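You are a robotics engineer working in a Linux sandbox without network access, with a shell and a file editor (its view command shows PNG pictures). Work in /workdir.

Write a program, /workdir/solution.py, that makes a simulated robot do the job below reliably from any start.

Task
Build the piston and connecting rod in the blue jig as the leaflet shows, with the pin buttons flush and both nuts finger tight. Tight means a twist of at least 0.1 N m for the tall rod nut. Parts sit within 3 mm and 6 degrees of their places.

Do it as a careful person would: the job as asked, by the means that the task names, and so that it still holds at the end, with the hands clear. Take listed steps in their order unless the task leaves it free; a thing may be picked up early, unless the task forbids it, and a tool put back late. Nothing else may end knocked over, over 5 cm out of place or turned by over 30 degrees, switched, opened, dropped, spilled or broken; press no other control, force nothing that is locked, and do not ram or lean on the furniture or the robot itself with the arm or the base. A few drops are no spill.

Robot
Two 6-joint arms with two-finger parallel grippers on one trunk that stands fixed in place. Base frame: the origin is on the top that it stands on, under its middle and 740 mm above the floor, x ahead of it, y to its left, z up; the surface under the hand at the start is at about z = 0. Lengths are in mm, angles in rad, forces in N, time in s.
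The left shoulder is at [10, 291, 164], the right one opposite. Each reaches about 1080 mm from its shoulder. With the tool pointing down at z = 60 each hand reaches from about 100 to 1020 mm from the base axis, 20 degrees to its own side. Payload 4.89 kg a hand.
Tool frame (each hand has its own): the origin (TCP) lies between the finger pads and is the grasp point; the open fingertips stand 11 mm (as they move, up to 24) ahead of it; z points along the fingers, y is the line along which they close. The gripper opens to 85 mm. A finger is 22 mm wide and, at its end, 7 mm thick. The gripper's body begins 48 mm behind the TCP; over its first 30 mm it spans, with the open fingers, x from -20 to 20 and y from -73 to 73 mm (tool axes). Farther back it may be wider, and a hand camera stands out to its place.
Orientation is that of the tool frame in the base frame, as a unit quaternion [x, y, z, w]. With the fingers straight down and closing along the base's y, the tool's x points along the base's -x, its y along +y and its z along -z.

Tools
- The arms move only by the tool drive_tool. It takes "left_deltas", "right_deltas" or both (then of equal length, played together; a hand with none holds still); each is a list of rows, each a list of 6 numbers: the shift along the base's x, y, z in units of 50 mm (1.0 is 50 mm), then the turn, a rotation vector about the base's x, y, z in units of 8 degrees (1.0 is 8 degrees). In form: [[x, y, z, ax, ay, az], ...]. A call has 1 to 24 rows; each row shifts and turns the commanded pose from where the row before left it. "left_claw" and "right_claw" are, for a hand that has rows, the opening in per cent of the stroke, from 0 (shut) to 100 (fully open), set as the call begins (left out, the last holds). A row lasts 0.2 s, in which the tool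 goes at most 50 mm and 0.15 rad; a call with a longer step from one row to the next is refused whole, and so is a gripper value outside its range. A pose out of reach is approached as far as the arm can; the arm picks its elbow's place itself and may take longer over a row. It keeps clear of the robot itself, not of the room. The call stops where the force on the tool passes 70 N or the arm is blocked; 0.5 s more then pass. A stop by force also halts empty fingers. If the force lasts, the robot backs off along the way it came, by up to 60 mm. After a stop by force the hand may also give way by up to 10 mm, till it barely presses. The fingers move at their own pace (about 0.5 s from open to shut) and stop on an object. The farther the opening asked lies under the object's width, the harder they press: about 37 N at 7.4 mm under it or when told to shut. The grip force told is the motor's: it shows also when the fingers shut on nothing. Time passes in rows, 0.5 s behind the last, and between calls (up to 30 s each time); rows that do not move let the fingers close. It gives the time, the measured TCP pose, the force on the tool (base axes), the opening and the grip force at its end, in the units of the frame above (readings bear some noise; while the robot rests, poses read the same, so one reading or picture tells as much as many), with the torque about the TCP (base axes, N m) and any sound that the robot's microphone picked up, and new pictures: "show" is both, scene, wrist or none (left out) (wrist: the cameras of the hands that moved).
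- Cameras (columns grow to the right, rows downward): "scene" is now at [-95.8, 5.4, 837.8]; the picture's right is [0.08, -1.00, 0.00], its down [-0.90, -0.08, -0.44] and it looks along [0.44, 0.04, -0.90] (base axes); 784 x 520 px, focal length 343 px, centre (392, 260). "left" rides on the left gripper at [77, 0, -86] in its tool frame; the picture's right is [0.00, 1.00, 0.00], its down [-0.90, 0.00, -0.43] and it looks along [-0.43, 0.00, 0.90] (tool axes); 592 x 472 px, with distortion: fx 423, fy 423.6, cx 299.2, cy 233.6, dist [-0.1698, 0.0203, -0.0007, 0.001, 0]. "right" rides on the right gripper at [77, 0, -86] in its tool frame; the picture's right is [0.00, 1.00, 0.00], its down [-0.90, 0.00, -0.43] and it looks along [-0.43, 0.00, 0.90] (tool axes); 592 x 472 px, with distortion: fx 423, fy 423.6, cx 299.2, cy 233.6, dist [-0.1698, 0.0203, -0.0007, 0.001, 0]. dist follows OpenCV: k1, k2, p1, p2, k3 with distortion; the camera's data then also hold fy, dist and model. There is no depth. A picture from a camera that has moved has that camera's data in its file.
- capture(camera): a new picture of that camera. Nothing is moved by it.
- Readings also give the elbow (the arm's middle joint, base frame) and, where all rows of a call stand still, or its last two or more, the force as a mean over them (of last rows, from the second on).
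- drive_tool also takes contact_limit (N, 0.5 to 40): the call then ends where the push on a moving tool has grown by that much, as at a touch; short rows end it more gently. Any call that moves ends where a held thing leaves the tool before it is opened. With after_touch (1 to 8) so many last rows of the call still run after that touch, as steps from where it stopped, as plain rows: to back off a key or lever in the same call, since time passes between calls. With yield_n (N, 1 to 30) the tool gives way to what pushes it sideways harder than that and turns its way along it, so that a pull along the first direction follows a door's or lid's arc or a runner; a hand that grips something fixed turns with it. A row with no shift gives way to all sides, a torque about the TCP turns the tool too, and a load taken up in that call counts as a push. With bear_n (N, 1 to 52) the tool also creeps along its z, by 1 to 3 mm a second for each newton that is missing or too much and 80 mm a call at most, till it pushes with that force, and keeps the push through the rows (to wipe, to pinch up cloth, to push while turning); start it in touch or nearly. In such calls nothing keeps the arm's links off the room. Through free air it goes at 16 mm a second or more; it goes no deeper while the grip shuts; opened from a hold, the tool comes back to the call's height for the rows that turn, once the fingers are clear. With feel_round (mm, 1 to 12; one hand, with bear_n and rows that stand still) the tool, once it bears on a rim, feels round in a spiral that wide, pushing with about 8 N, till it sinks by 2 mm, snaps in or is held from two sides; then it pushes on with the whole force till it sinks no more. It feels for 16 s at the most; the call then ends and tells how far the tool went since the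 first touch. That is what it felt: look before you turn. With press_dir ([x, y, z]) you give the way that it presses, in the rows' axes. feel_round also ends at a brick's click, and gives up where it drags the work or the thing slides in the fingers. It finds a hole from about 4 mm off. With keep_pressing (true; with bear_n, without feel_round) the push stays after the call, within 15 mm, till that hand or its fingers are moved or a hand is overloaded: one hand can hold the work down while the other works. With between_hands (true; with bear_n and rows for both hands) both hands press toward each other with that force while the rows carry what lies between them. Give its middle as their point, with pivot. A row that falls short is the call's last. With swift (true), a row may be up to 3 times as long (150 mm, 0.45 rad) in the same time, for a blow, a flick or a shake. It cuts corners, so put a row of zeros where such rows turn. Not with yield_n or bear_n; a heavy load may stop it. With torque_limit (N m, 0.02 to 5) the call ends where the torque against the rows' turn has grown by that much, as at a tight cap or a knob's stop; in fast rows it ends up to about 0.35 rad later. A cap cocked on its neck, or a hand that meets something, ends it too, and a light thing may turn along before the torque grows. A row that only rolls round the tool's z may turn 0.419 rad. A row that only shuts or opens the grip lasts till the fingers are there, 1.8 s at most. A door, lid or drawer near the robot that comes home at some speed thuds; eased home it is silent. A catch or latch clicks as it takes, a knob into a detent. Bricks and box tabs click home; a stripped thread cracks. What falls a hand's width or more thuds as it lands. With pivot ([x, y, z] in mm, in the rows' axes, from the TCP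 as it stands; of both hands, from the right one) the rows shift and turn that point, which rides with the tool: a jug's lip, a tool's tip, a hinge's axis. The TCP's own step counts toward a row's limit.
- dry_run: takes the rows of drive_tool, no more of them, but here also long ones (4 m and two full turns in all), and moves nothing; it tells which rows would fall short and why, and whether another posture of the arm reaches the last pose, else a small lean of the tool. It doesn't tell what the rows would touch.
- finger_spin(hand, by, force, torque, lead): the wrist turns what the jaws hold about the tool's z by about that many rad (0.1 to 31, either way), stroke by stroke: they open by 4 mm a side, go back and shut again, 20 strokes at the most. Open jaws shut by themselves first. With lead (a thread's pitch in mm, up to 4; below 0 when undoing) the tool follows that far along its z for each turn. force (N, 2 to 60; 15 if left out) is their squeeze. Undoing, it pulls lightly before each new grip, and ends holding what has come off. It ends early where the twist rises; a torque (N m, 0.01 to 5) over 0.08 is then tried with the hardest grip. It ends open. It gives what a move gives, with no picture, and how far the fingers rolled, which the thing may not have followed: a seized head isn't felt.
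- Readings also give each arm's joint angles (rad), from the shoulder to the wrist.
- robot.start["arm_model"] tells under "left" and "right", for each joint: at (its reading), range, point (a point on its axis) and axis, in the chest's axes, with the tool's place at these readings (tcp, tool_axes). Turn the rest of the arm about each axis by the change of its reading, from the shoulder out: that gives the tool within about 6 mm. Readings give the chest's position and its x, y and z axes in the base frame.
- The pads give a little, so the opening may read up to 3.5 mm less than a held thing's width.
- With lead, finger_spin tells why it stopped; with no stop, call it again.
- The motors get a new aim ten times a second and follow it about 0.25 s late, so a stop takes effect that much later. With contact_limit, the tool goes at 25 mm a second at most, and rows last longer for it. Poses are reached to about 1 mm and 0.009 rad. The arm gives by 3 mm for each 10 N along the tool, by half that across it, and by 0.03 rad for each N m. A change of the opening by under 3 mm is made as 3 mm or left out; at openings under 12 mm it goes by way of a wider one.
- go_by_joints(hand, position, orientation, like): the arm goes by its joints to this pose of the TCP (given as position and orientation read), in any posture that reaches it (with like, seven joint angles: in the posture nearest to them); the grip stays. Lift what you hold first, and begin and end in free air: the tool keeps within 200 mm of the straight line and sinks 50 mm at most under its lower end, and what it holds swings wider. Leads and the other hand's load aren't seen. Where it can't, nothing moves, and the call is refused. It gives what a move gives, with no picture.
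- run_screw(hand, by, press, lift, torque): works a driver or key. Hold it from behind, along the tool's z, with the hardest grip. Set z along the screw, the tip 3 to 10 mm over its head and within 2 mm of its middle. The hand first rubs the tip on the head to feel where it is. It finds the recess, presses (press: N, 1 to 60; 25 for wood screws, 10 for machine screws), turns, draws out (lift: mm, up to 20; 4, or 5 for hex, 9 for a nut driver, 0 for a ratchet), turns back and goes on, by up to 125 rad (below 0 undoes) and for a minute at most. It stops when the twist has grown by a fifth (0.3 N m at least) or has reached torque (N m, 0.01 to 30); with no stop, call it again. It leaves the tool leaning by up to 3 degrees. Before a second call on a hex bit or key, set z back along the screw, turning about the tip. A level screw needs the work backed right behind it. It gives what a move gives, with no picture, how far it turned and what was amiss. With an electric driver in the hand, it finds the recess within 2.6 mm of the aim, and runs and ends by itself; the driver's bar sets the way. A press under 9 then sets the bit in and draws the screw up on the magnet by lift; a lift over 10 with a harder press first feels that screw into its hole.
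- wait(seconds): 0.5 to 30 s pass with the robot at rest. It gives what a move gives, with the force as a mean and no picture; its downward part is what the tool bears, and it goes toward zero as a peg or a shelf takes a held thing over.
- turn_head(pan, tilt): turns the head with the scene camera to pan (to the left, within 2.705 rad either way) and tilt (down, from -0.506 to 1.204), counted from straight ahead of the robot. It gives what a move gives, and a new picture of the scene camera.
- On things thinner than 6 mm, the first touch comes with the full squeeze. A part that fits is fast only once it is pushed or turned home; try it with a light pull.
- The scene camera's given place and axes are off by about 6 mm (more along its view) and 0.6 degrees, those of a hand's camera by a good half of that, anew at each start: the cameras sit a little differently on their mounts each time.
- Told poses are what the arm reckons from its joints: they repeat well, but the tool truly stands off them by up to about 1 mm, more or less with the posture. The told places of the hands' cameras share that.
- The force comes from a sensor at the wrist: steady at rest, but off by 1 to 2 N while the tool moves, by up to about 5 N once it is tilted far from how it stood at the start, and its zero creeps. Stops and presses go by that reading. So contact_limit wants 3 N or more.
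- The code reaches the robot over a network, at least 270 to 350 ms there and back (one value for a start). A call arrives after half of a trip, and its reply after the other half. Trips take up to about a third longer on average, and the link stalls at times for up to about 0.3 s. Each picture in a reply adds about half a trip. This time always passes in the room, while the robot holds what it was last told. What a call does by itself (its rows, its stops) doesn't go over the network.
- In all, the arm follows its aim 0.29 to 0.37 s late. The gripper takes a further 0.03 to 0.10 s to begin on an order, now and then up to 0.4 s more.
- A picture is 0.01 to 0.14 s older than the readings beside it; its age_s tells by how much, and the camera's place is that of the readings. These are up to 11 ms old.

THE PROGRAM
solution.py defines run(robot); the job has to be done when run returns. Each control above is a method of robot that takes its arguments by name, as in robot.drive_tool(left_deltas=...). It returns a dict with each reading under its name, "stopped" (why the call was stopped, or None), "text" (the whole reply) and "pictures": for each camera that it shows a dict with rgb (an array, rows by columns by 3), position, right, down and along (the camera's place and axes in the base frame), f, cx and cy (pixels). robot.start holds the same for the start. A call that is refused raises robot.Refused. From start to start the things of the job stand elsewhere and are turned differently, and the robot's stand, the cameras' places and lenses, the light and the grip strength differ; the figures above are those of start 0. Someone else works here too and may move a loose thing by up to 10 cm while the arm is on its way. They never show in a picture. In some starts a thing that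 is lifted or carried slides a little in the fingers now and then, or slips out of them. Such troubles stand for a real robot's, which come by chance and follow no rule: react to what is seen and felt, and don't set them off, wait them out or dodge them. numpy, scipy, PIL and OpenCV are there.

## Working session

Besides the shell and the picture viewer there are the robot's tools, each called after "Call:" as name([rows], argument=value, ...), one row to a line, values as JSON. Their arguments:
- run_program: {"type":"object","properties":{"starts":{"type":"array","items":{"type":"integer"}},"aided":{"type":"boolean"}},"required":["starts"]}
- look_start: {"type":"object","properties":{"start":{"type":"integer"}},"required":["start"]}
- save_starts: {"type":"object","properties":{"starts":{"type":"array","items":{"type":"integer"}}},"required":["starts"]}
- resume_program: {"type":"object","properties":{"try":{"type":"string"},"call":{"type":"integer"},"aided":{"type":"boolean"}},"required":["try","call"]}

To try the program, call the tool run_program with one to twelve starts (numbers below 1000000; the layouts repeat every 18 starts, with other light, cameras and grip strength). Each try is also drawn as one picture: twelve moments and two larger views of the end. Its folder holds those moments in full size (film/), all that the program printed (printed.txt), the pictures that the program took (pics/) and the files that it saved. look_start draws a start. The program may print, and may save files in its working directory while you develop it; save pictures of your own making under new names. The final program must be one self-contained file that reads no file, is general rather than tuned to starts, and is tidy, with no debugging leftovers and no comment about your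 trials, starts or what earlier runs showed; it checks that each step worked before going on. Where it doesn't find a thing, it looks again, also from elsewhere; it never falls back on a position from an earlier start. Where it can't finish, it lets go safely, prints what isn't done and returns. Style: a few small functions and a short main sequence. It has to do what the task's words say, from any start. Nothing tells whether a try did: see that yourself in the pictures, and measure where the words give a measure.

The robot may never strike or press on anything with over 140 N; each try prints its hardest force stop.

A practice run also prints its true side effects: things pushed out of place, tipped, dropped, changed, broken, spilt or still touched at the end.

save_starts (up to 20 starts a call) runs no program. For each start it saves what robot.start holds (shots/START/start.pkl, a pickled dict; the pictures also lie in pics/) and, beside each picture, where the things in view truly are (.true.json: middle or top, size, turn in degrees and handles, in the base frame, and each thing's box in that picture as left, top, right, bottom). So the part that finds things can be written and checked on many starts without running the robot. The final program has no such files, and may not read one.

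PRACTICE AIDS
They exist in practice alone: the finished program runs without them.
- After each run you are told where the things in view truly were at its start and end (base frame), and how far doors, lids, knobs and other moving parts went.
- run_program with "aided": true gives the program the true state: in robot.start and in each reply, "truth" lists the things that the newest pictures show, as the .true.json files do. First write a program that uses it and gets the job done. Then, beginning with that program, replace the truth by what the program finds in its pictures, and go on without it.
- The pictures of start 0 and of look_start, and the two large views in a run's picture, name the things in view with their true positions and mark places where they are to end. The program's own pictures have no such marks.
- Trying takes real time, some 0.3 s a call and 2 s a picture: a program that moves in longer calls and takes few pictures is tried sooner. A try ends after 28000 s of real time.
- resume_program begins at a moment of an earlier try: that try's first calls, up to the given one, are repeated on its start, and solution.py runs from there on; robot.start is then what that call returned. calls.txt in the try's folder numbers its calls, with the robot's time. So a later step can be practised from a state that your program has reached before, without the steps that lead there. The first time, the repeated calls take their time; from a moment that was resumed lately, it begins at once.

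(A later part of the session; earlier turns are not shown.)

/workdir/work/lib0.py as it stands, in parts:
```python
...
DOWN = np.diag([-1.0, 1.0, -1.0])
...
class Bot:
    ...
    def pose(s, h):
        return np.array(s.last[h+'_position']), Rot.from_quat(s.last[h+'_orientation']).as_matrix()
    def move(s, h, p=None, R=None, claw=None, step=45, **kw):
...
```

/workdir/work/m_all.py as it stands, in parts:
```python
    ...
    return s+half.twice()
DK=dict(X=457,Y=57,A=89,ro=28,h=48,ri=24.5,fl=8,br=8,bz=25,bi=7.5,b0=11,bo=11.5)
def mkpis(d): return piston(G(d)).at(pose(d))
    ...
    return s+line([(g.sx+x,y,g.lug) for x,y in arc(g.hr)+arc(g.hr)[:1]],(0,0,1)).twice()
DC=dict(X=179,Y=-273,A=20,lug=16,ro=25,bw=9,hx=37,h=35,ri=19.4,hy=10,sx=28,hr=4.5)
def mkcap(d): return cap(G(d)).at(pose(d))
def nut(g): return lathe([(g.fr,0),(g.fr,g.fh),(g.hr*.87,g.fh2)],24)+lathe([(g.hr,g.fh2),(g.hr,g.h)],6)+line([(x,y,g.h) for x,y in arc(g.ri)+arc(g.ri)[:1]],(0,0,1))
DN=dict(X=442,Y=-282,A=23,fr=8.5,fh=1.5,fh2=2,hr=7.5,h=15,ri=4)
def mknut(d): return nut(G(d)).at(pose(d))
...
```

View /workdir/work/m.png

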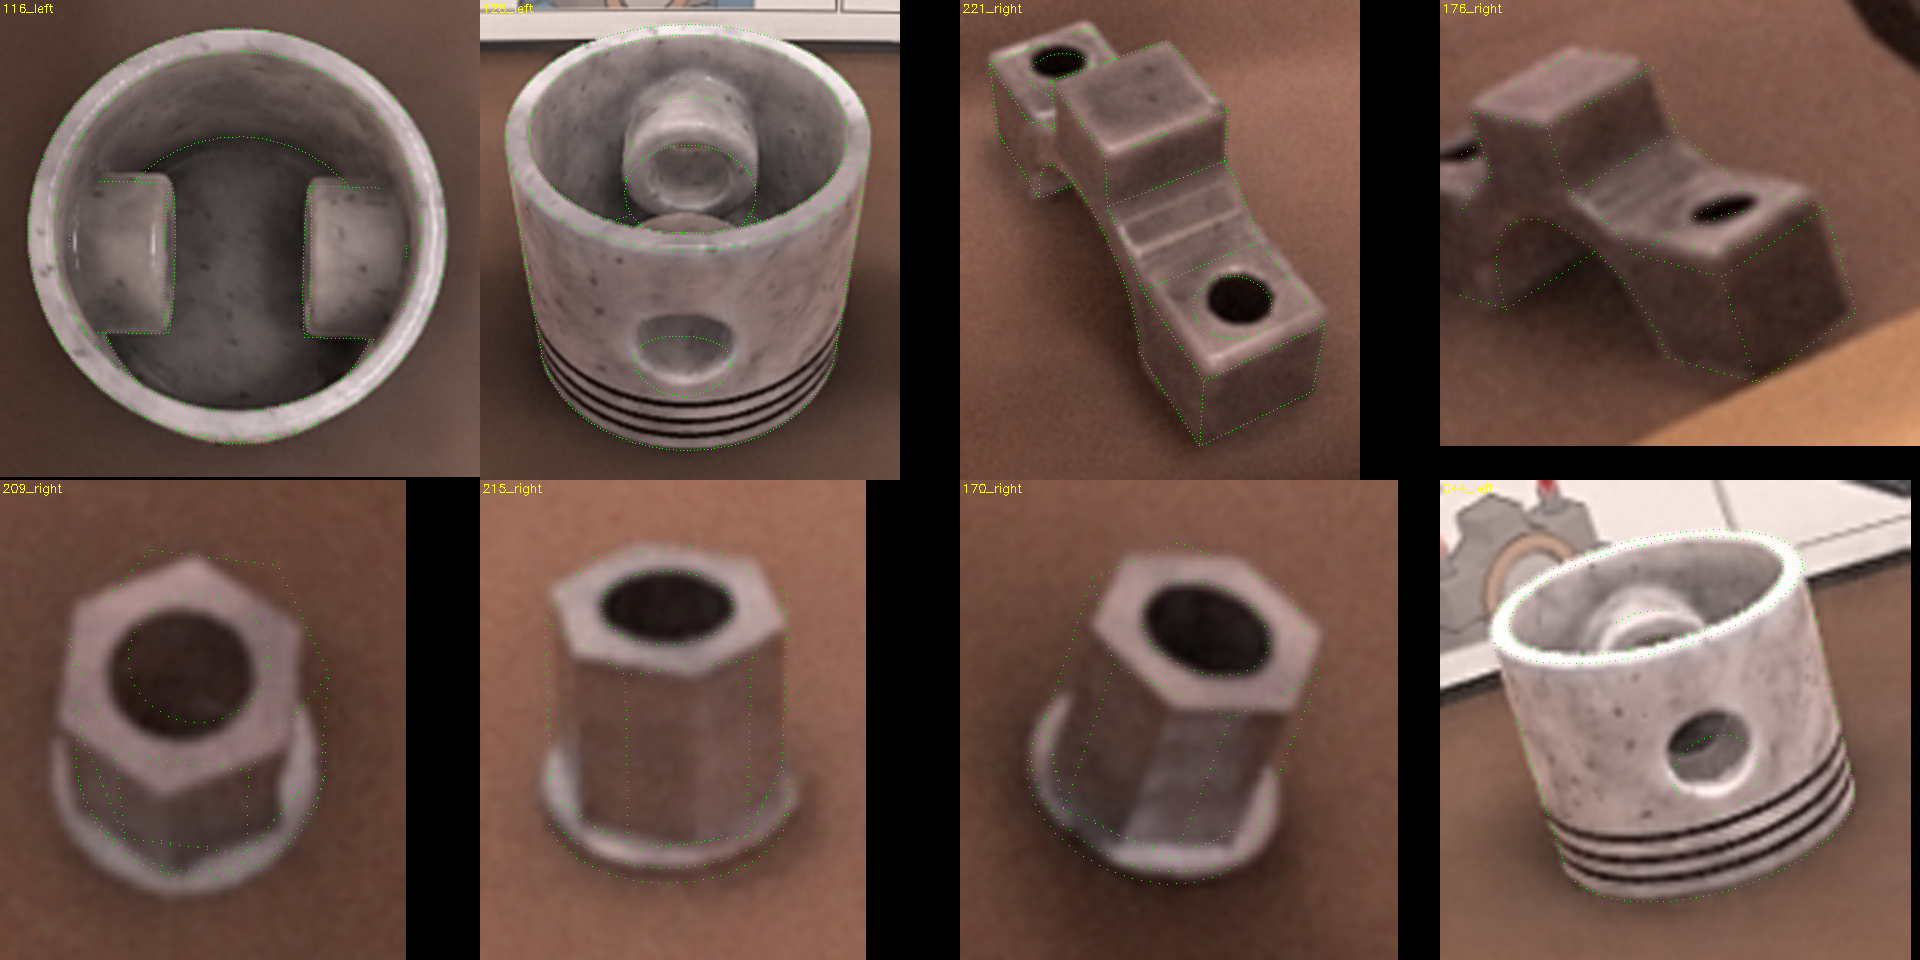

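```bash
cd /workdir/work; sed -i 's/br=8,bz=25/br=7.8,bz=26.2/; s/Y=-282,A=23/Y=-282,A=53/; s/A=20,lug=16/A=19.5,lug=18/; s/sx=28,hr=4.5/sx=28.5,hr=4.3/' m_all.py; python3 m_all.py pis cap nut >/dev/null; python3 m_joint.py 0.01 1 | grep -E '^(pis|cap|nut|med)'
cat > explore3.py <<'EOF'
def run(robot):
    b = Bot(robot)
    b.move('left', [350, 100, 250], DOWN)
    p0, R0 = b.pose('left'); c = np.zeros(6)
    def go(rows, **kw):
        nonlocal c
        r = b.last = robot.drive_tool(left_deltas=[list(np.array(x[:3])/50)+list(np.array(x[3:])/8) for x in rows], **kw)
        c = c + np.sum(rows, 0); show(str(rows[0])+f'x{len(rows)}')
    def show(tag):
        p, R = b.pose('left')
        print(f'{tag:34s}', b.last['t'], 'err', np.round(p-p0-c[:3],1), np.round(np.degrees(Rot.from_matrix(R@R0.T).as_rotvec())-c[3:],2), b.last['left_force'], b.last['left_ft_torque'])
    Z=[0]*6
    go([Z]); go([Z]); go([Z]*3)
    b.last=robot.wait(seconds=1); show('wait')
    for k in range(5): go([[0.3,0,0,0,0,0]])
    for k in range(4): go([[0,-0.5,0,0,0,0]])
    for k in range(3): go([[0,0,1,0,0,0]])
    for k in range(3): go([[0,0,0,0.2,0,0]])
    for k in range(3): go([[0,0,-10,0,0,0]])
    go([Z]*2)
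    for k in range(2): go([[0,0,40,0,0,0]]); go([[0,0,-40,0,0,0]])
    go([[0,0,2,0,0,0]]*5); go([[0,0,-2,0,0,0]]*5)
    go([[0,0,-10,0,0,0]], contact_limit=5); go([[0,0,10,0,0,0]], contact_limit=5)
    go([[0,0,0,0,0,24]]*3);  go([[0,0,0,0,0,-24]]*3)
    print(b.last['text'])
    r = robot.dry_run(left_deltas=[[-4,4,-3,0,0,0],[0,0,3,0,0,0],[0,0,0,0,0,22],[20,0,0,0,0,0]]); print(r)
    r = robot.dry_run(left_deltas=[[0,1,-3,0,0,0]]); print(r)
    r = robot.dry_run(left_deltas=[[-6,-2,-3,0,0,0]]); print(r)
EOF
cat lib0.py explore3.py > ../solution.py
```

```text
med 0.44779843836812944 {'left': [-1.43, -2.49, 3.24, 0.1, 0.12, -0.17], 'right': [-2.33, 2.28, -7.32, 0.11, 0.21, -0.17]} {'left': np.float64(-0.0028237415662953993), 'right': np.float64(-0.0008120394954538061)}
pis X=457.56 Y=55.95 A=88.94 ro=28.00 h=48.00 ri=24.63 fl=8.22 br=8.36 bz=26.79 bi=7.50 b0=10.52 bo=12.09
cap X=178.72 Y=-272.54 A=19.49 lug=19.60 ro=24.80 bw=8.83 hx=36.49 h=34.73 ri=18.44 hy=9.73 sx=28.68 hr=4.44
nut X=441.98 Y=-282.11 A=53.38 fr=8.18 fh=1.53 fh2=2.35 hr=7.64 h=15.62 ri=4.12
```

Call:
run_program(starts=[0], aided=true)

```text
start 0: the program ran to its end; ended at 46 s after 37 calls; force stops 0; side effects: none; picture: runs/004_start0/film.png
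truly, at the start (base frame, mm): new piston middle [457.0, 57.0, 24.0], turned 179.0 degrees; connecting rod middle [302.0, 165.0, 80.0], turned -77.0 degrees; gudgeon pin middle [264.0, 305.0, 38.0], turned -56.0 degrees; pin button middle [316.0, 332.0, 38.0], turned 124.0 degrees; bearing shell middle [368.0, -220.0, 32.0], turned -89.0 degrees; crankpin gauge middle [367.0, -160.0, 44.0], turned -89.0 degrees; bearing shell middle [368.0, -275.0, 24.0], turned -89.0 degrees; rod cap middle [179.0, -273.0, 18.0], turned -70.0 degrees; tall rod nut middle [254.0, -370.0, 8.0], turned 149.0 degrees; tall rod nut middle [442.0, -282.0, 8.0], turned 23.0 degrees; leaflet middle [642.0, 20.0, 133.0], turned -90.0 degrees; rod rack middle [302.0, 165.0, 51.0], turned -77.0 degrees; bearing board middle [323.0, -216.0, 24.0], turned -89.0 degrees
truly, at the end (base frame, mm): new piston middle [457.0, 57.0, 24.0], turned 179.0 degrees; connecting rod middle [302.0, 165.0, 80.0], turned -77.0 degrees; gudgeon pin middle [264.0, 305.0, 38.0], turned -56.0 degrees; pin button middle [316.0, 332.0, 38.0], turned 124.0 degrees; bearing shell middle [368.0, -220.0, 32.0], turned -89.0 degrees; crankpin gauge middle [367.0, -160.0, 44.0], turned -89.0 degrees; bearing shell middle [368.0, -275.0, 24.0], turned -89.0 degrees; rod cap middle [179.0, -273.0, 18.0], turned -70.0 degrees; tall rod nut middle [254.0, -370.0, 8.0], turned 149.0 degrees; tall rod nut middle [442.0, -282.0, 8.0], turned 23.0 degrees; rod rack middle [302.0, 165.0, 51.0], turned -77.0 degrees; pin board middle [287.0, 321.0, 24.0], turned -56.0 degrees; leaflet middle [642.0, 20.0, 133.0], turned -90.0 degrees; bearing board middle [323.0, -216.0, 24.0], turned -89.0 degrees
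7.0]}], 'pictures': {}}
{'stopped': None, 'text': "left hand would fall short: row 1 (row 1: the arm would meet the robot's body; short by 48.0 mm and 0.0 rad; no clear posture reaches the last pose from here; it does with the tool turned by [-0.367, 0.367, 0.0] rad about the base axes)", 'left hand would fall short': "row 1 (row 1: the arm would meet the robot's body; short by 48.0 mm and 0.0 rad; no clear posture reaches the last pose from here; it does with the tool turned by [-0.367, 0.367, 0.0] rad about the base axes)", 'truth': [{'name': 'new piston', 'centre': [457.0, 57.0, 24.0], 'size': [56.0, 56.0, 48.0], 'yaw': 179.0, 'tilt': 0, 'foot_top_z': [0.0, 48.0]}, {'name': 'connecting rod', 'centre': [302.0, 165.0, 80.0], 'size': [20.0, 74.0, 134.0], 'yaw': -77.0, 'tilt': 0, 'foot_top_z': [14.0, 147.0]}, {'name': 'gudgeon pin', 'centre': [264.0, 305.0, 38.0], 'size': [42.0, 14.0, 14.0], 'yaw': -56.0, 'tilt': 0, 'foot_top_z': [31.0, 45.0]}, {'name': 'pin button', 'centre': [316.0, 332.0, 38.0], 'size': [14.0, 14.0, 17.0], 'yaw': 124.0, 'tilt': 94, 'foot_top_z': [30.0, 45.0]}, {'name': 'bearing shell', 'centre': [368.0, -220.0, 32.0], 'size': [25.0, 47.0, 23.0], 'yaw': -89.0, 'tilt': 0, 'foot_top_z': [21.0, 44.0]}, {'name': 'crankpin gauge', 'centre': [367.0, -160.0, 44.0], 'size': [26.0, 33.0, 33.0], 'yaw': -89.0, 'tilt': 0, 'foot_top_z': [27.0, 61.0]}, {'name': 'bearing shell', 'centre': [368.0, -275.0, 24.0], 'size': [25.0, 47.0, 23.0], 'yaw': -89.0, 'tilt': 180, 'foot_top_z': [12.0, 35.0]}, {'name': 'rod cap', 'centre': [179.0, -273.0, 18.0], 'size': [20.0, 75.0, 35.0], 'yaw': -70.0, 'tilt': 0, 'foot_top_z': [0.0, 35.0]}, {'name': 'tall rod nut', 'centre': [254.0, -370.0, 8.0], 'size': [17.0, 17.0, 15.0], 'yaw': 149.0, 'tilt': 0, 'foot_top_z': [0.0, 15.0]}, {'name':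 'tall rod nut', 'centre': [442.0, -282.0, 8.0], 'size': [17.0, 17.0, 15.0], 'yaw': 23.0, 'tilt': 0, 'foot_top_z': [0.0, 15.0]}, {'name': 'rod rack', 'centre': [302.0, 165.0, 51.0], 'size': [68.0, 104.0, 102.0], 'yaw': -77.0, 'tilt': 0, 'foot_top_z': [0.0, 102.0]}, {'name': 'pin board', 'centre': [287.0, 321.0, 24.0], 'size': [96.0, 110.0, 47.0], 'yaw': -56.0, 'tilt': 0, 'foot_top_z': [0.0, 47.0]}, {'name': 'leaflet', 'centre': [642.0, 20.0, 133.0], 'size': [420.0, 193.0, 265.0], 'yaw': -90.0, 'tilt': 0, 'foot_top_z': [0.0, 265.0]}, {'name': 'bearing board', 'centre': [323.0, -216.0, 24.0], 'size': [190.0, 170.0, 47.0], 'yaw': -89.0, 'tilt': 0, 'foot_top_z': [0.0, 47.0]}], 'pictures': {}}
```

```bash
cd /workdir; cut -c1-900 runs/004_start0/printed.txt | sed "s/'truth'.*//" | grep -v -E '^(right_|chest|head)'
```

```text
left to [350. 100. 250.] err [-0.5 -0.1  0.2] [ 0.   -0.23  0.  ] F [0.1, 0.4, 0.6] w 85.1 q [0.52, -0.169, 0.0, 1.974, 1.806, 1.573, 0.52]
[0, 0, 0, 0, 0, 0]x1               2.8 err [0.2 0.2 0. ] [0.   0.11 0.  ] [0.3, 0.1, 0.8] [0.01, 0.04, 0.02]
[0, 0, 0, 0, 0, 0]x1               4.0 err [0.2 0.2 0. ] [0.   0.11 0.  ] [0.4, 0.0, 0.6] [0.01, 0.06, 0.02]
[0, 0, 0, 0, 0, 0]x3               5.5 err [0.2 0.3 0. ] [0.   0.11 0.  ] [0.7, 0.0, 0.6] [0.01, 0.09, 0.02]
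wait                               7.4 err [0.2 0.2 0. ] [0.   0.11 0.  ] [0.6, 0.0, 0.7] [0.01, 0.08, 0.02]
[0.3, 0, 0, 0, 0, 0]x1             8.6 err [-0.1  0.3  0. ] [0.   0.11 0.  ] [0.5, 0.4, 0.5] [-0.04, 0.07, 0.02]
[0.3, 0, 0, 0, 0, 0]x1             9.7 err [0.5 0.4 0.3] [0.   0.11 0.  ] [0.2, -0.2, 0.3] [0.05, 0.03, 0.02]
[0.3, 0, 0, 0, 0, 0]x1             10.9 err [0.2 0.4 0.3] [0.   0.11 0.  ] [0.0, -0.1, 0.6] [0.03, 0.01, 0.02]
[0.3, 0, 0, 0, 0, 0]x1             12.1 err [-0.1  0.4  0.3] [0.   0.11 0.  ] [0.5, 0.0, 0.6] [0.01, 0.08, 0.01]
[0.3, 0, 0, 0, 0, 0]x1             13.2 err [0.8 0.6 0.2] [0.   0.11 0.  ] [0.3, 0.2, 0.3] [-0.03, 0.04, 0.01]
[0, -0.5, 0, 0, 0, 0]x1            14.4 err [ 0.8 -0.3  0. ] [ 0.    0.11 -0.11] [0.1, 0.1, 0.2] [0.0, 0.01, 0.0]
[0, -0.5, 0, 0, 0, 0]x1            15.6 err [0.7 0.2 0. ] [0.   0.11 0.  ] [0.5, 0.0, 0.1] [0.0, 0.07, 0.0]
[0, -0.5, 0, 0, 0, 0]x1            16.7 err [ 0.9 -0.1  0.1] [ 0.    0.11 -0.11] [0.1, 0.0, 0.4] [0.0, 0.02, 0.01]
[0, -0.5, 0, 0, 0, 0]x1            17.9 err [0.8 0.4 0.1] [0.   0.11 0.  ] [0.2, 0.0, 0.3] [-0.01, 0.02, 0.01]
[0, 0, 1, 0, 0, 0]x1               19.1 err [0.1 0.4 0. ] [0.   0.11 0.  ] [0.2, -0.2, 0.5] [0.04, 0.03, 0.0]
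[0, 0, 1, 0, 0, 0]x1               20.2 err [-0.1  0.2  0. ] [0.   0.11 0.  ] [0.5, -0.1, 0.6] [0.01, 0.08, 0.01]
[0, 0, 1, 0, 0, 0]x1               21.4 err [0.9 0.3 0. ] [0.   0.11 0.  ] [0.3, 0.0, 0.4] [-0.01, 0.07, 0.0]
[0, 0, 0, 0.2, 0, 0]x1             22.6 err [0.9 0.3 0. ] [-0.2   0.11  0.  ] [0.6, 0.0, 0.2] [-0.01, 0.1, 0.0]
[0, 0, 0, 0.2, 0, 0]x1             23.7 err [ 1.   0.3 -0.1] [ 0.06  0.23 -0.11] [0.7, 0.1, 0.8] [-0.01, 0.1, 0.0]
[0, 0, 0, 0.2, 0, 0]x1             24.9 err [0.9 0.2 0. ] [-0.14  0.23 -0.11] [0.4, 0.0, 0.6] [0.0, 0.06, -0.01]
[0, 0, -10, 0, 0, 0]x1             26.1 err [ 0.1  0.1 -0.6] [-0.14  0.23 -0.11] [0.7, -0.3, 1.1] [0.04, 0.08, 0.02]
[0, 0, -10, 0, 0, 0]x1             27.2 err [ 0.3 -0.1 -0.4] [-0.14  0.23  0.  ] [0.6, 0.0, 0.6] [0.01, 0.08, 0.01]
[0, 0, -10, 0, 0, 0]x1             28.4 err [0.3 0.1 0. ] [-0.14  0.23  0.  ] [0.3, 0.5, 0.5] [-0.08, 0.04, 0.01]
[0, 0, 0, 0, 0, 0]x2               29.8 err [0.2 0.1 0. ] [-0.14  0.23  0.  ] [-0.1, 0.6, 0.2] [-0.09, -0.02, 0.02]
[0, 0, 40, 0, 0, 0]x1              30.9 err [-0.1  0.4 -0.3] [-0.26  0.11 -0.11] [0.4, 0.2, -0.5] [-0.02, 0.06, -0.01]
[0, 0, -40, 0, 0, 0]x1             32.1 err [0.9 0.1 0. ] [-0.14  0.23  0.  ] [0.3, 0.1, 1.1] [-0.02, 0.05, 0.03]
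[0, 0, 40, 0, 0, 0]x1              33.2 err [ 0.3  0.1 -0.2] [-0.26  0.11  0.  ] [0.2, 0.3, 0.0] [-0.03, 0.03, 0.0]
[0, 0, -40, 0, 0, 0]x1             34.4 err [ 0.3 -0.4  0.3] [-0.14  0.23  0.  ] [-0.4, 0.1, 0.7] [-0.01, -0.07, 0.01]
[0, 0, 2, 0, 0, 0]x5               36.4 err [0.3 0.  0.1] [-0.14  0.23  0.  ] [0.7, -0.2, 0.0] [0.03, 0.1, 0.01]
[0, 0, -2, 0, 0, 0]x5              38.4 err [ 0.6  0.  -0.2] [-0.14  0.23 -0.11] [0.4, 0.2, 0.8] [-0.02, 0.04, 0.02]
[0, 0, -10, 0, 0, 0]x1             39.7 err [ 0.5  0.2 -0.7] [-0.14  0.23  0.  ] [0.4, 0.0, 0.3] [0.0, 0.06, 0.03]
[0, 0, 10, 0, 0, 0]x1              41.1 err [ 0.3  0.2 -0.1] [-0.26  0.11 -0.11] [0.4, -0.1, 0.0] [0.02, 0.06, 0.0]
[0, 0, 0, 0, 0, 24]x3              42.7 err [ 0.3  0.1 -0.4] [-0.38  0.57 -0.07] [0.5, 0.2, -0.7] [-0.03, 0.07, 0.01]
[0, 0, 0, 0, 0, -24]x3             44.4 err [ 0.3  0.2 -0.4] [-0.26  0.11 -0.23] [0.4, 0.1, -0.3] [-0.02, 0.06, 0.01]
t: 44.4
left_position: [351.3, 98.1, 222.8]
left_orientation: [0.002, 1.0, 0.003, 0.001]
left_force: [0.4, 0.1, -0.3]
left_ft_torque: [-0.02, 0.06, 0.01]
left_width: 85.1
left_grip_force: 0.1
left_joint angles: [0.525, -0.14, 0.0, 2.021, 1.878, 1.578, 0.522]
left_elbow: [5.2, 443.9, 584.9]
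left joints allow a turn about the tool's z of: [3.491, -2.443]
{'stopped': None, 'text': "left hand would fall short: row 1, 2, 3, 4 (row 1: the arm would meet the robot's body; short by 73.0 mm and 0.0 rad; no clear posture reaches the last pose from here)", 'left hand would fall short': "row 1, 2, 3, 4 (row 1: the arm would meet the robot's body; short by 73.0 mm and 0.0 rad; no clear posture reaches the last pose from here)", 
{'stopped': None, 'text': 'every row is in reach', 'every row is in reach': '', 
{'stopped': None, 'text': "left hand would fall short: row 1 (row 1: the arm would meet the robot's body; short by 48.0 mm and 0.0 rad; no clear posture reaches the last pose from here; it does with the tool turned by [-0.367, 0.367, 0.0] rad about the base axes)", 'left hand would fall short': "row 1 (row 1: the arm would meet the robot's body; short by 48.0 mm and 0.0 rad; no clear posture reaches the last pose from here; it does with the tool turned by [-0.367, 0.367, 0.0] rad about the base axes)", 
```

```bash
mkdir -p /workdir/src; cd /workdir/src
cat > 10_geometry.py <<'EOF'
"""Builds the piston and connecting rod in the blue jig, in the leaflet's order.

Lengths are in mm and angles in degrees; a pose is a 4 x 4 matrix. In the frames of the jig and of
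the parts, x runs from tower to tower, y along the white line and z up.
"""
import itertools

import cv2
import numpy as np
from numpy.linalg import inv, norm
from scipy.spatial import Delaunay
from scipy.spatial.transform import Rotation


# ---------------------------------------------------------------- poses

def frame(position=(0, 0, 0), axes=np.eye(3)):
    pose = np.eye(4)
    pose[:3, :3], pose[:3, 3] = axes, position
    return pose


def shift(x=0, y=0, z=0):
    return frame((x, y, z))


def twist(v):
    """The pose for a shift v[:3] and a rotation vector v[3:]."""
    return frame(v[:3], cv2.Rodrigues(np.radians(np.asarray(v[3:], float)))[0])


def turn(axis, angle):
    return twist(np.eye(6)[3 + "xyz".index(axis)] * angle)


def step_between(a, b):
    """The shift and the rotation vector, along the base's axes, that lead from pose a to pose b."""
    return np.r_[b[:3, 3] - a[:3, 3], np.degrees(Rotation.from_matrix(b[:3, :3] @ a[:3, :3].T).as_rotvec())]


def stepped(pose, step):
    return frame(pose[:3, 3] + step[:3], twist(step)[:3, :3] @ pose[:3, :3])


def apply(pose, points):
    return np.asarray(points, float) @ pose[:3, :3].T + pose[:3, 3]


def unit(v):
    return v / (norm(v, axis=-1, keepdims=True) + 1e-12)


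def heading(v):
    return np.degrees(np.arctan2(v[1], v[0]))


def wrap(angle, period=360):
    return (angle + period / 2) % period - period / 2


# ---------------------------------------------------------------- shapes

class Shape:
    """A solid, as edges (two ends, the normals of the two faces) and as triangles that hide things."""

    def __init__(self, edges=(), sharp=(), triangles=()):
        self.edges = np.asarray(edges, float).reshape(-1, 4, 3)
        self.sharp = np.asarray(sharp, bool)
        self.triangles = np.asarray(triangles, float).reshape(-1, 3, 3)

    def __add__(self, other):
        return Shape(np.r_[self.edges, other.edges], np.r_[self.sharp, other.sharp],
                     np.r_[self.triangles, other.triangles])

    def at(self, pose):
        edges = self.edges @ pose[:3, :3].T
        edges[:, :2] += pose[:3, 3]
        return Shape(edges, self.sharp, apply(pose, self.triangles))

    def twice(self):
        return self + self.at(turn("z", 180))


def loft(rings, ends=True):
    """The skin over closed outlines that run anticlockwise as seen from the last of them."""
    a = np.asarray(rings, float)
    b = np.roll(a, -1, 1)
    side = unit(np.cross(b[1:] - a[:-1], a[1:] - b[:-1]))
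    axis = unit(np.cross(a - a.mean(1, keepdims=True), b - a).sum((0, 1)))
    end = np.broadcast_to(axis, a[:1].shape)
    face = np.r_[-end, side, end]
    edges = np.r_[np.stack([a, b, face[:-1], face[1:]], 2).reshape(-1, 4, 3),
                  np.stack([a[:-1], a[1:], side, np.roll(side, 1, 1)], 2).reshape(-1, 4, 3)]
    triangles = [np.stack([a[:-1], b[:-1], b[1:]], 2), np.stack([a[:-1], b[1:], a[1:]], 2)]
    for ring in (a[0], a[-1]) if ends else ():
        flat = (ring @ np.linalg.svd(axis[None])[2][1:].T).astype(np.float32)
        triangles += [ring[t] for t in Delaunay(flat, qhull_options="QJ").simplices
                      if cv2.pointPolygonTest(flat, flat[t].mean(0).tolist(), False) > 0]
    sharp = (edges[:, 2] * edges[:, 3]).sum(1) < np.cos(np.radians(35))
    return Shape(edges, sharp, np.concatenate([t.reshape(-1, 3, 3) for t in triangles]))


def box(x0, x1, y0, y1, z0, z1):
    return loft([[(x0, y0, z), (x1, y0, z), (x1, y1, z), (x0, y1, z)] for z in (z0, z1)])


def arc(radius, start, end, count):
    return [(radius * np.cos(a), radius * np.sin(a)) for a in np.radians(np.linspace(start, end, count))]


def lathe(profile, sides=24, ends=True):
    """A (radius, z) profile turned about z."""
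    return loft([[(x, y, z) for x, y in arc(r, 0, 360, sides + 1)[:-1]] for r, z in profile], ends)


def slab(outline, y0, y1):
    """An anticlockwise (x, z) outline drawn out along y."""
    return loft([[(x, y, z) for x, z in outline] for y in (y1, y0)])


def stroke(points, normals):
    """A line on a face: a painted mark or a hole's rim."""
    points = np.asarray(points, float)
    normals = np.broadcast_to(normals, points.shape)[:-1]
    return Shape(np.stack([points[:-1], points[1:], normals, normals], 1), np.ones(len(normals)))


def rim(radius, z, facing=1):
    return stroke([(x, y, z) for x, y in arc(radius, 0, 360, 21)], (0, 0, facing))
EOF
cat > 20_models.py <<'EOF'


# ---------------------------------------------------------------- the things of the job

ALONG_Y = turn("x", -90)
PISTON_RADIUS, PIN_HALF, STUD_X, STUD_TOP, CAP_SEAT = 28.0, 21.2, 28.6, 33.4, 19.3
JIG_FLOOR, PIN_LEVEL, SPLIT_LEVEL = 36.0, 62.4, 150.0


def jig_shape():
    cheek = [(10.5, 131), (16.9, 131), (16.9, 142.8), (12.5, 142.8), (10.5, 138.2)]
    half = (slab([(35.6, 10), (50, 10), (50, 131), (31.1, 131), (31.1, 120.1), (35.6, 120.1)], -16.9, 16.9)
            + slab([(37.6, 131), (50, 131), (50, 142.8), (39.7, 142.8), (37.6, 138.2)], -10.5, 10.5)
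            + slab(cheek, 31.1, 50).at(turn("z", -90)) + slab(cheek, -50, -31.1).at(turn("z", 90)))
    for side in (-1, 1):
        half += lathe([(5.8, 10), (5.8, 13.8)], 6).at(shift(55.4, side * 51.3))
        half += stroke([(side * 1.2, 35.2, 10.05), (side * 1.2, 61, 10.05)], (0, 0, 1))
    return (half.twice() + box(-65.6, 65.6, -61.8, 61.8, 0, 10) + box(-35.1, 35.1, -35.1, 35.1, 10, JIG_FLOOR)
            + lathe([(33.9, JIG_FLOOR), (33.9, 41.9), (30, 41.9), (30, JIG_FLOOR)], 40, False))


def piston_shape():
    x, z = np.array(arc(8.2, 0, 360, 25)).T
    y = np.sqrt(PISTON_RADIUS ** 2 - x * x)
    boss = lathe([(7.5, 10.6), (12, 10.6), (12, 24.6)], 20, False).at(shift(z=26.5) @ ALONG_Y)
    bore = stroke(np.c_[x, y + 0.05, z + 26.5], unit(np.c_[x, y, 0 * x]))
    wall = lathe([(PISTON_RADIUS, 0), (PISTON_RADIUS, 48), (24.6, 48), (24.6, 8)], 40, False)
    return wall + (boss + bore).twice() + Shape(triangles=lathe([(27, 0), (27, 8)], 12).triangles)


def rod_shape():
    big_end = slab([(-37, 0), (-37, -19)] + arc(24.3, 231, 309, 7) + [(37, -19), (37, 0)]
                   + arc(19.2, 360, 180, 15), -10, 10)
    shank = slab([(-11.8, -22), (-7, -79), (7, -79), (11.8, -22)], -5.5, 5.5)
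    eye = lathe([(8, -9.2), (12.1, -9.2), (12.1, 9.2), (8, 9.2)], 20, False).at(shift(z=-88) @ ALONG_Y)
    stud = lathe([(3.85, 0), (3.85, STUD_TOP - 1.5), (2.75, STUD_TOP)], 14).at(shift(STUD_X))
    return big_end + shank + eye + stud.twice()


def pin_shape():
    profile = [(4.2, -PIN_HALF), (6.4, -PIN_HALF), (7.05, 1.4 - PIN_HALF)]
    return lathe(profile + [(r, -z) for r, z in profile[::-1]], 24, False).at(ALONG_Y) + Shape(
        triangles=lathe([(6, 2 - PIN_HALF), (6, PIN_HALF - 2)], 8).at(ALONG_Y).triangles)


def shell_shape():
    def band(inner, outer, y0, y1):
        return slab(arc(outer, 180, 360, 15) + arc(inner, 360, 180, 15), y0, y1)
    return band(16.9, 19, -11.1, 11.1) + band(16.9, 23.5, 11.1, 12.6).twice()


def cap_shape():
    half = [(36.7, 0), (36.7, CAP_SEAT)] + arc(24.8, 51, 69, 3) + [(8.9, 34.8)]
    holes = (rim(4.4, CAP_SEAT + 0.05) + rim(4.4, -0.05, -1)).at(shift(STUD_X)).twice()
    return slab(half + [(-x, z) for x, z in half[::-1]] + arc(19, 180, 0, 15), -9.8, 9.8) + holes


def nut_shape():
    hexagon = lathe([(7.55, 2), (7.55, 15.4)], 6)
    return lathe([(8.3, 0), (8.3, 1.5), (6.5, 2.3)], 20) + hexagon + rim(4.1, 15.45) + rim(4.1, -0.05, -1)


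def rack_shape():
    post = (box(27.3, 47.9, -19.7, 19.7, 9.8, 95) + box(38, 47.9, -19.7, 19.7, 95, 102)
            + box(27.3, 38, 11.7, 19.7, 95, 102) + box(27.3, 38, -19.7, -11.7, 95, 102))
    return box(-52, 52, -34, 34, 0, 9.8) + post.twice()


def vee_block(x, y, half, top, mouth, thick):
    outline = [(-half, 12), (half, 12), (half, top), (mouth, top), (0, top - mouth), (-mouth, top), (-half, top)]
    return slab(outline, -thick / 2, thick / 2).at(shift(x, y))


def button_post(x, y):
    return box(x - 9, x + 9, y - 6, y + 6, 12, 47)


SHAPES = {
    "jig": jig_shape(),
    "rack": rack_shape(),
    "pin board": box(-55, 55, -48, 48, 0, 12) + vee_block(28, 0, 17, 37.4, 9, 12) + button_post(-30, 12.2),
    "bearing board": (box(-85, 85, -95, 95, 0, 12) + vee_block(45, 55, 26.8, 39.3, 18.7, 14)
                      + vee_block(45, -5, 29, 38.7, 21, 14) + button_post(-55, 72.4)),
    "leaflet": slab([(-96, 0), (96, 0), (56, 265)], -210, 210),
    "piston": piston_shape(),
    "rod": rod_shape(),
    "pin": pin_shape(),
    "button": lathe([(7, 0), (7, 5), (4, 5), (4, 17)], 20).at(ALONG_Y),
    "shell": shell_shape(),
    "gauge": lathe([(16.7, -12.6), (16.7, 12.6)], 32).at(ALONG_Y),
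    "cap": cap_shape(),
    "nut": nut_shape(),
}

# Where the holders keep their parts.
KEPT = {
    "rod": ("rack", shift(z=114.2)),
    "pin": ("pin board", shift(28, 0, 38.3)),
    "first button": ("pin board", shift(-30, 0.2, 37.6) @ turn("x", 4)),
    "second button": ("bearing board", shift(-55, 60.4, 37.6) @ turn("x", 4)),
    "lower shell": ("bearing board", shift(45, -5, 44.3)),
    "gauge": ("bearing board", shift(45, 55, 44.3)),
    "upper shell": ("bearing board", shift(45, -60, 12) @ turn("y", 180)),
}


def kind_of(name):
    return name if name in SHAPES else name.split()[-1]


def shape_of(name):
    return SHAPES[kind_of(name)]


# ---------------------------------------------------------------- the gripper

DOWN = turn("y", 180)
CAMERA = frame((77, 0, -86), np.array([[0, 1, 0], [-0.9019, 0, -0.432], [-0.432, 0, 0.9019]]).T)


def tip_reach(opening):
    """How far the fingertips stand ahead of the TCP."""
    return np.sqrt(57.5 ** 2 - (opening / 2 - 5.5) ** 2) - 33


def finger_shape(opening):
    """The pads with their backs and links, in the tool's frame."""
    y, tip = opening / 2, tip_reach(opening)
    return (box(-11, 11, y, y + 7.5, tip - 37.5, tip) + box(-8, 8, y + 7.5, y + 14, tip - 37.5, tip - 5)
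            + box(-19, 19, y + 2, y + 34, tip - 60, tip - 36)
            + loft([[(x, b + d, z) for x, d in ((-20, 0), (20, 0), (20, 24), (-20, 24))]
                    for b, z in ((3, -80), (y + 1, tip - 40))])).twice()
EOF
cat > 30_vision.py <<'EOF'


# ---------------------------------------------------------------- pictures

class View:
    """A picture with its camera; `blind` holds triangles of what stands before the scene."""

    def __init__(self, picture):
        u, _, vt = np.linalg.svd(np.array([picture["right"], picture["down"], picture["along"]]).T)
        self.pose = self.told = frame(picture["position"], u @ vt)
        self.focus = np.array([picture["f"], picture.get("fy", picture["f"])])
        self.centre = np.array([picture["cx"], picture["cy"]]) - 0.5
        self.lens = np.array(picture.get("dist", np.zeros(5)), float)
        self.image = cv2.GaussianBlur(np.asarray(picture["rgb"], np.float32), (0, 0), 0.7)
        self.blind = np.zeros((0, 3, 3))

    @property
    def eye(self):
        return self.pose[:3, 3]

    def project(self, points):
        q = (points - self.eye) @ self.pose[:3, :3]
        x = q[..., :2] / np.maximum(q[..., 2:], 1.0)
        r2 = np.minimum((x * x).sum(-1, keepdims=True), 2.0)
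        k1, k2, skew = self.lens[0], self.lens[1], self.lens[[3, 2]]
        return (x * (1 + k1 * r2 + k2 * r2 * r2 + 2 * (x @ skew)[..., None]) + r2 * skew) * self.focus + self.centre

    def on_level(self, pixels, z):
        """The points at height z that these pixels look at."""
        flat = (np.asarray(pixels, float).reshape(-1, 1, 2) - self.centre) / self.focus
        flat = cv2.undistortPointsIter(flat, np.eye(3), self.lens, None, None, (3, 20, 1e-8))[:, 0]
        rays = np.c_[flat, np.ones(len(flat))] @ self.pose[:3, :3].T
        return self.eye + rays * (z - self.eye[2]) / np.minimum(rays[:, 2:], -0.05)

    def frames(self, points, margin=3):
        pixels = self.project(points)
        inside = (pixels > margin) & (pixels < np.array(self.image.shape[1::-1]) - 1 - margin)
        return inside.all(-1) & ((points - self.eye) @ self.pose[:3, 2] > 20)

    def sample(self, pixels):
        pixels = pixels.astype(np.float32)
        return cv2.remap(self.image, pixels[..., 0], pixels[..., 1], cv2.INTER_LINEAR,
                         borderMode=cv2.BORDER_REPLICATE)


def hidden(eye, points, triangles):
    """Which of the points lie behind one of the triangles."""
    a, b, c = (triangles - eye).astype(np.float32).transpose(1, 0, 2)
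    rays = (points - eye - 0.6 * unit(points - eye)).astype(np.float32)
    volume = (np.cross(a, b) * c).sum(1)
    solid = abs(volume) > 1e-2
    u, v, w = (rays @ (np.cross(p, q)[solid] / volume[solid, None]).T for p, q in ((a, b), (b, c), (c, a)))
    return ((np.minimum(np.minimum(u, v), w) > 0) & (u + v + w > 1)).any(1)


def outline(view, solid, cover=Shape(), gap=3.0):
    """Points on the edges of a solid that the view shows, `gap` pixels apart, and their directions."""
    a, b, n1, n2 = solid.edges.transpose(1, 0, 2)
    front1, front2 = ((view.eye - a) * n1).sum(1) > 0, ((view.eye - a) * n2).sum(1) > 0
    shown = np.where(solid.sharp, front1 | front2, front1 != front2)
    a, b = a[shown], b[shown]
    length = np.clip(norm(view.project(a) - view.project(b), axis=1), 1e-6, 700)
    ends = np.r_[0, np.cumsum(length)]
    marks = np.arange(gap / 2, ends[-1], gap)
    edge = np.searchsorted(ends, marks) - 1
    points = a[edge] + (b - a)[edge] * ((marks - ends[edge]) / length[edge])[:, None]
    keep = view.frames(points)
    keep[keep] = ~hidden(view.eye, points[keep], np.r_[solid.triangles, cover.triangles, view.blind])
    return points[keep], unit(b - a)[edge[keep]]


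def across(view, points, directions):
    """The pixels of points on edges, and the edges' normals in the picture."""
    pixels = view.project(points)
    return pixels, unit(view.project(points + 0.2 * directions) - pixels)[:, ::-1] * (1, -1)


def edge_offsets(view, pixels, normals, reach):
    """How far along each normal the likeliest edge in the picture lies, and how clear it is (0 to 1)."""
    span = np.arange(-reach - 1.5, reach + 1.51, 0.5)
    line = pixels[:, None] + normals[:, None] * span[:, None]
    profile = sum(view.sample(line + normals[:, None, ::-1] * (k, -k)) for k in (-1.5, 0, 1.5)) / 3
    slope = norm(profile[:, 2:] - profile[:, :-2], axis=2)
    low, mid, high, span = slope[:, :-2], slope[:, 1:-1], slope[:, 2:], span[2:-2]
    merit = (mid >= low) * (mid > high) * np.sqrt(mid) * np.exp(-0.5 * (span / (0.6 * reach)) ** 2)
    best = np.arange(len(pixels)), merit.argmax(1)
    low, mid, high = low[best], mid[best], high[best]
    offsets = span[best[1]] + np.clip(0.25 * (low - high) / np.minimum(low + high - 2 * mid, -1e-6), -0.5, 0.5)
    return offsets, np.clip((mid - 2) / 8, 0, 1) * (merit[best] > 0)


def edge_equations(view, solid, cover, pivot, reach):
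    """For a twist about `pivot`: how it moves the solid's edges in the picture, how far they should go, weights."""
    points, directions = outline(view, solid, cover)
    if len(points) < 3:
        return np.zeros((0, 6)), np.zeros(0), np.zeros(0)
    pixels, normals = across(view, points, directions)
    local = apply(inv(pivot), points)
    slopes = [((view.project(apply(pivot @ twist(0.01 * e), local)) - pixels) * normals).sum(1) / 0.01
              for e in np.eye(6)]
    return (np.array(slopes).T,) + edge_offsets(view, pixels, normals, reach)


def solve_robustly(slopes, offsets, weights, reach, spread, so_far):
    """The step that best closes the offsets, heeding outliers little and the total's expected spread."""
    stiffness = 1 / np.maximum(spread, 1e-4) ** 2
    step = np.zeros(len(spread))
    for _ in range(6):
        w = 0.3 * weights / (1 + ((offsets - slopes @ step) / (0.3 * reach)) ** 2) ** 2
        step = np.linalg.solve(slopes.T @ (slopes * w[:, None]) + np.diag(stiffness),
                               slopes.T @ (w * offsets) - stiffness * so_far)
    return step


def fit(shape, pose, views, spread, cover=Shape(), reaches=(5, 4, 3, 2, 2), pivot=np.eye(4)):
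    """Moves a shape onto the edges in the views; `spread` is how far each twist about `pivot` may go.

    Gives the pose and the share of the shape's edges that the views bear out."""
    total = np.zeros(6)
    for reach in reaches:
        solid = shape.at(pose)
        rows = [edge_equations(view, solid, cover, pose @ pivot, reach) for view in views]
        slopes, offsets, weights = (np.concatenate(part) for part in zip(*rows))
        if len(offsets) < 10:
            return pose, 0.0
        step = solve_robustly(slopes, offsets, weights, reach, np.array(spread, float), total)
        pose, total = pose @ pivot @ twist(step) @ inv(pivot), total + step
    return pose, float(np.mean(weights * (abs(offsets - slopes @ step) < 1.0)))
EOF
cat > ../work/exp_arm.py <<'EOF'

CAL={'left':[-1.43,-2.49,3.24,.1,.12,-.17],'right':[-2.33,2.28,-7.32,.11,.21,-.17]}
def grip(yaw, tilt, point, w, edge=0):
    R = turn('z', yaw) @ turn('y', -tilt) @ DOWN
    return shift(*point) @ R @ shift(edge, 0, -tip_reach(w))
class Arm:
    def __init__(s, robot, side):
        s.robot, s.side, s.r = robot, side, robot.start
        s.aim = s.pose
    @property
    def pose(s): return frame(s.r[s.side+'_position'], Rotation.from_quat(s.r[s.side+'_orientation']).as_matrix())
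    @property
    def force(s): return np.array(s.r[s.side+'_force'])
    @property
    def width(s): return s.r[s.side+'_width']
    def drive(s, rows, claw=None, **kw):
        if claw is not None: kw[s.side+'_claw'] = float(np.clip(claw/85*100, 0, 100))
        s.r = s.robot.drive_tool(**{s.side+'_deltas': [list(r/[50,50,50,8,8,8]) for r in rows]}, **kw)
        for r in rows: s.aim = stepped(s.aim, r)
        if s.r['stopped']: s.aim = s.pose
        return s.r['stopped']
    def go(s, *poses, pace=45, claw=None, tag=None, **kw):
        rows=[]; a=s.aim
        for b in poses:
            d = step_between(a, b); n = int(max(1, np.ceil(norm(d[:3])/pace), np.ceil(norm(d[3:])/8))); rows += [d/n]*n; a=b
        for i in range(0, len(rows), 24):
            st = s.drive(rows[i:i+24], claw, **kw)
            if st: break
        if tag or st: s.say(tag, poses[-1])
        return st
    def say(s, tag, ref=None):
        extra={k:v for k,v in s.r.items() if not k.startswith(('left_','right_','chest','head','text','truth','pictures','left joints','right joints')) and v is not None}
        print(tag, 'off', np.round(step_between(ref, s.pose),1) if ref is not None else s.pose[:3,3], 'F', s.force, 'T', s.r[s.side+'_ft_torque'], 'w', s.width, s.r[s.side+'_grip_force'], extra)
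    def settle(s, pose):
        for k in range(2):
            d = step_between(s.pose, pose)
            if norm(d[:3]) < 0.45 and norm(d[3:]) < 0.45: break
            s.drive([d*0.8])
    def jaws(s, w): s.drive([np.zeros(6)], w)
    def over(s, pose, z=240, claw=None):
        up = lambda p: frame((p[0,3], p[1,3], max(p[2,3], z)), p[:3,:3])
        a, b = up(s.aim), up(pose)
        ya, yb = (wrap(heading(-p[:3,0]), 360) for p in (a, b))
        mid = frame((a[:3,3]+b[:3,3])/2, (turn('z', (ya+yb)/2) @ DOWN)[:3,:3])
        s.go(a, mid, b, pose, claw=claw) if abs(ya-yb) > 90 else s.go(a, b, pose, claw=claw)
    def look(s):
        r = s.robot.capture(camera=s.side); v = View(r['pictures'][s.side]); v.pose = v.told @ twist(CAL[s.side])
        v.tool = v.told @ inv(CAMERA); v.blind = finger_shape(s.width).at(v.tool).triangles
        s.truth = r.get('truth')
        return v
def truth(arm, *names):
    for t in arm.truth or []:
        if any(n in t['name'] for n in names): print('   TRUE', t['name'], t['centre'], t['yaw'], t['tilt'], t['foot_top_z'])
def show(tag, T, q=None): print('  ', tag, np.round(T[:3,3],2), np.round(Rotation.from_matrix(T[:3,:3]).as_euler('xyz', degrees=True),2), q)
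def cam_at(target, dist, yaw, pitch):
    R = turn('z', yaw) @ turn('y', 25.6-pitch) @ DOWN
    return shift(*target) @ R @ frame(axes=CAMERA[:3,:3]) @ shift(z=-dist) @ inv(CAMERA)
JIG=shift(271.65,-20.3); RACK=shift(301.56,165.08)@turn('z',12.8); PINB=shift(287.4,321.6)@turn('z',-145.6); BEAR=shift(322.3,-215.5)@turn('z',.43)
FLAT=(2,2,1,0,0,2)
EOF
cat > ../work/exp1.py <<'EOF'
def run(robot):
    L, R = Arm(robot,'left'), Arm(robot,'right')
    R.go(shift(400,-450,330)@DOWN)
    # jig as the left hand sees it
    L.over(JIG@grip(0,0,(0,0,165),56)); v=L.look()
    jig,q=fit(SHAPES['jig'],JIG,[v],FLAT); show('jig',jig,q)
    # piston
    P=shift(457.5,56)@turn('z',88.9-180); g=grip(0,0,(0,0,30),56)
    L.over(shift(z=60)@P@g, claw=85); v=L.look(); P,q=fit(SHAPES['piston'],P,[v],FLAT); show('piston',P,q)
    L.go(P@g, pace=20); L.settle(P@g); L.jaws(0); L.say('gripped',P@g)
    L.go(shift(z=30)@P@g); v=L.look(); Q,q=fit(SHAPES['piston'],v.tool@inv(g),[v],(2,2,2,2,2,2)); show('in hand',inv(v.tool@inv(g))@Q,q)
    T=jig@shift(z=36)@g
    L.over(shift(z=115)@T); L.go(shift(z=12)@T, pace=25); L.settle(shift(z=12)@T); L.look()
    L.go(shift(z=-3)@T, pace=3, contact_limit=8, tag='down'); L.jaws(72); L.go(shift(z=130)@T); L.look(); truth(L,'piston')
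    # rod by its ends
    g=grip(-90,0,(0,0,-5.5),74); P=RACK@KEPT['rod'][1]
    L.over(shift(z=45)@P@g, claw=85); v=L.look(); P,q=fit(SHAPES['rod'],P,[v],FLAT,SHAPES['rack'].at(RACK)); show('rod',P,q)
    L.go(P@g, pace=20); L.settle(P@g); L.jaws(0); L.say('gripped',P@g)
    L.go(shift(z=110)@P@g, pace=25); v=L.look(); Q,q=fit(SHAPES['rod'],v.tool@inv(g),[v],(2,2,2,2,2,2)); show('in hand',inv(v.tool@inv(g))@Q,q)
    T=jig@shift(z=150)@g
    L.over(shift(z=110)@T); L.go(shift(z=45)@T, pace=25); L.settle(shift(z=45)@T); v=L.look()
    j2,q=fit(SHAPES['jig'],jig,[v],FLAT,SHAPES['rod'].at(v.tool@inv(g))+SHAPES['piston'].at(jig@shift(z=36))); show('jig',j2,q)
    Q,q=fit(SHAPES['piston'],j2@shift(z=36),[v],FLAT,SHAPES['rod'].at(v.tool@inv(g))+SHAPES['jig'].at(j2)); show('piston in jig',inv(j2)@Q,q)
    T=j2@shift(z=150)@g
    L.go(shift(z=-3)@T, pace=3, contact_limit=8, tag='down'); L.jaws(85); L.go(shift(z=80)@T); L.look(); truth(L,'piston','connecting')
    # pin
    g=grip(90,15,(0,-8.5,-4),14,11); P=PINB@KEPT['pin'][1]
    L.over(shift(z=40)@P@g, claw=32); v=L.look(); P,q=fit(SHAPES['pin'],P,[v],(2,2,1,0,0,2),SHAPES['pin board'].at(PINB)); show('pin',P,q)
    L.go(P@g, pace=20); L.settle(P@g); L.jaws(0); L.say('gripped',P@g)
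    L.go(shift(z=40)@P@g, pace=25); v=L.look(); Q,q=fit(SHAPES['pin'],v.tool@inv(g),[v],(2,2,2,2,0,2)); show('in hand',inv(v.tool@inv(g))@Q,q)
    S=j2@turn('z',180)@shift(z=PIN_LEVEL)
    L.over(S@shift(y=-28-21.2-12)@g); L.settle(S@shift(y=-28-21.2-12)@g); v=L.look()
    built=SHAPES['piston'].at(shift(z=36))+SHAPES['rod'].at(shift(z=150))
    j3,q=fit(SHAPES['jig']+built,j2,[v],FLAT,SHAPES['pin'].at(v.tool@inv(g))); show('jig',j3,q)
    S=j3@turn('z',180)@shift(z=PIN_LEVEL)
    L.go(S@shift(y=-28-21.2-3)@g); L.settle(S@shift(y=-28-21.2-3)@g); L.say('before',S@g); L.look()
    L.go(S@shift(y=-21)@g, pace=1.5, contact_limit=10); L.say('in',S@g); L.look(); truth(L,'piston','connecting','gudgeon')
EOF
cat 10_geometry.py 20_models.py 30_vision.py ../work/exp_arm.py ../work/exp1.py > ../solution.py; cd ..; python3 -c "import solution"
```

```text
Traceback (most recent call last):
  File "<string>", line 1, in <module>
    import solution
  File "/workdir/solution.py", line 213, in <module>
    "leaflet": slab([(-96, 0), (96, 0), (56, 265)], -210, 210),
               ~~~~^^^^^^^^^^^^^^^^^^^^^^^^^^^^^^^^^^^^^^^^^^^
  File "/workdir/solution.py", line 118, in slab
    return loft([[(x, y, z) for x, z in outline] for y in (y1, y0)])
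  File "/workdir/solution.py", line 97, in loft
    triangles += [ring[t] for t in Delaunay(flat, qhull_options="QJ").simplices
                                   ~~~~~~~~^^^^^^^^^^^^^^^^^^^^^^^^^^
  File "scipy/spatial/_qhull.pyx", line 1889, in scipy.spatial._qhull.Delaunay.__init__
  File "scipy/spatial/_qhull.pyx", line 356, in scipy.spatial._qhull._Qhull.__init__
scipy.spatial._qhull.QhullError: QH6214 qhull input error: not enough points(3) to construct initial simplex (need 4)

While executing:  | qhull d QJ
Options selected for Qhull 2020.2.r 2020/08/31:
  run-id 1686299492  delaunay  Qbbound-last-qj  _maxoutside  0
```

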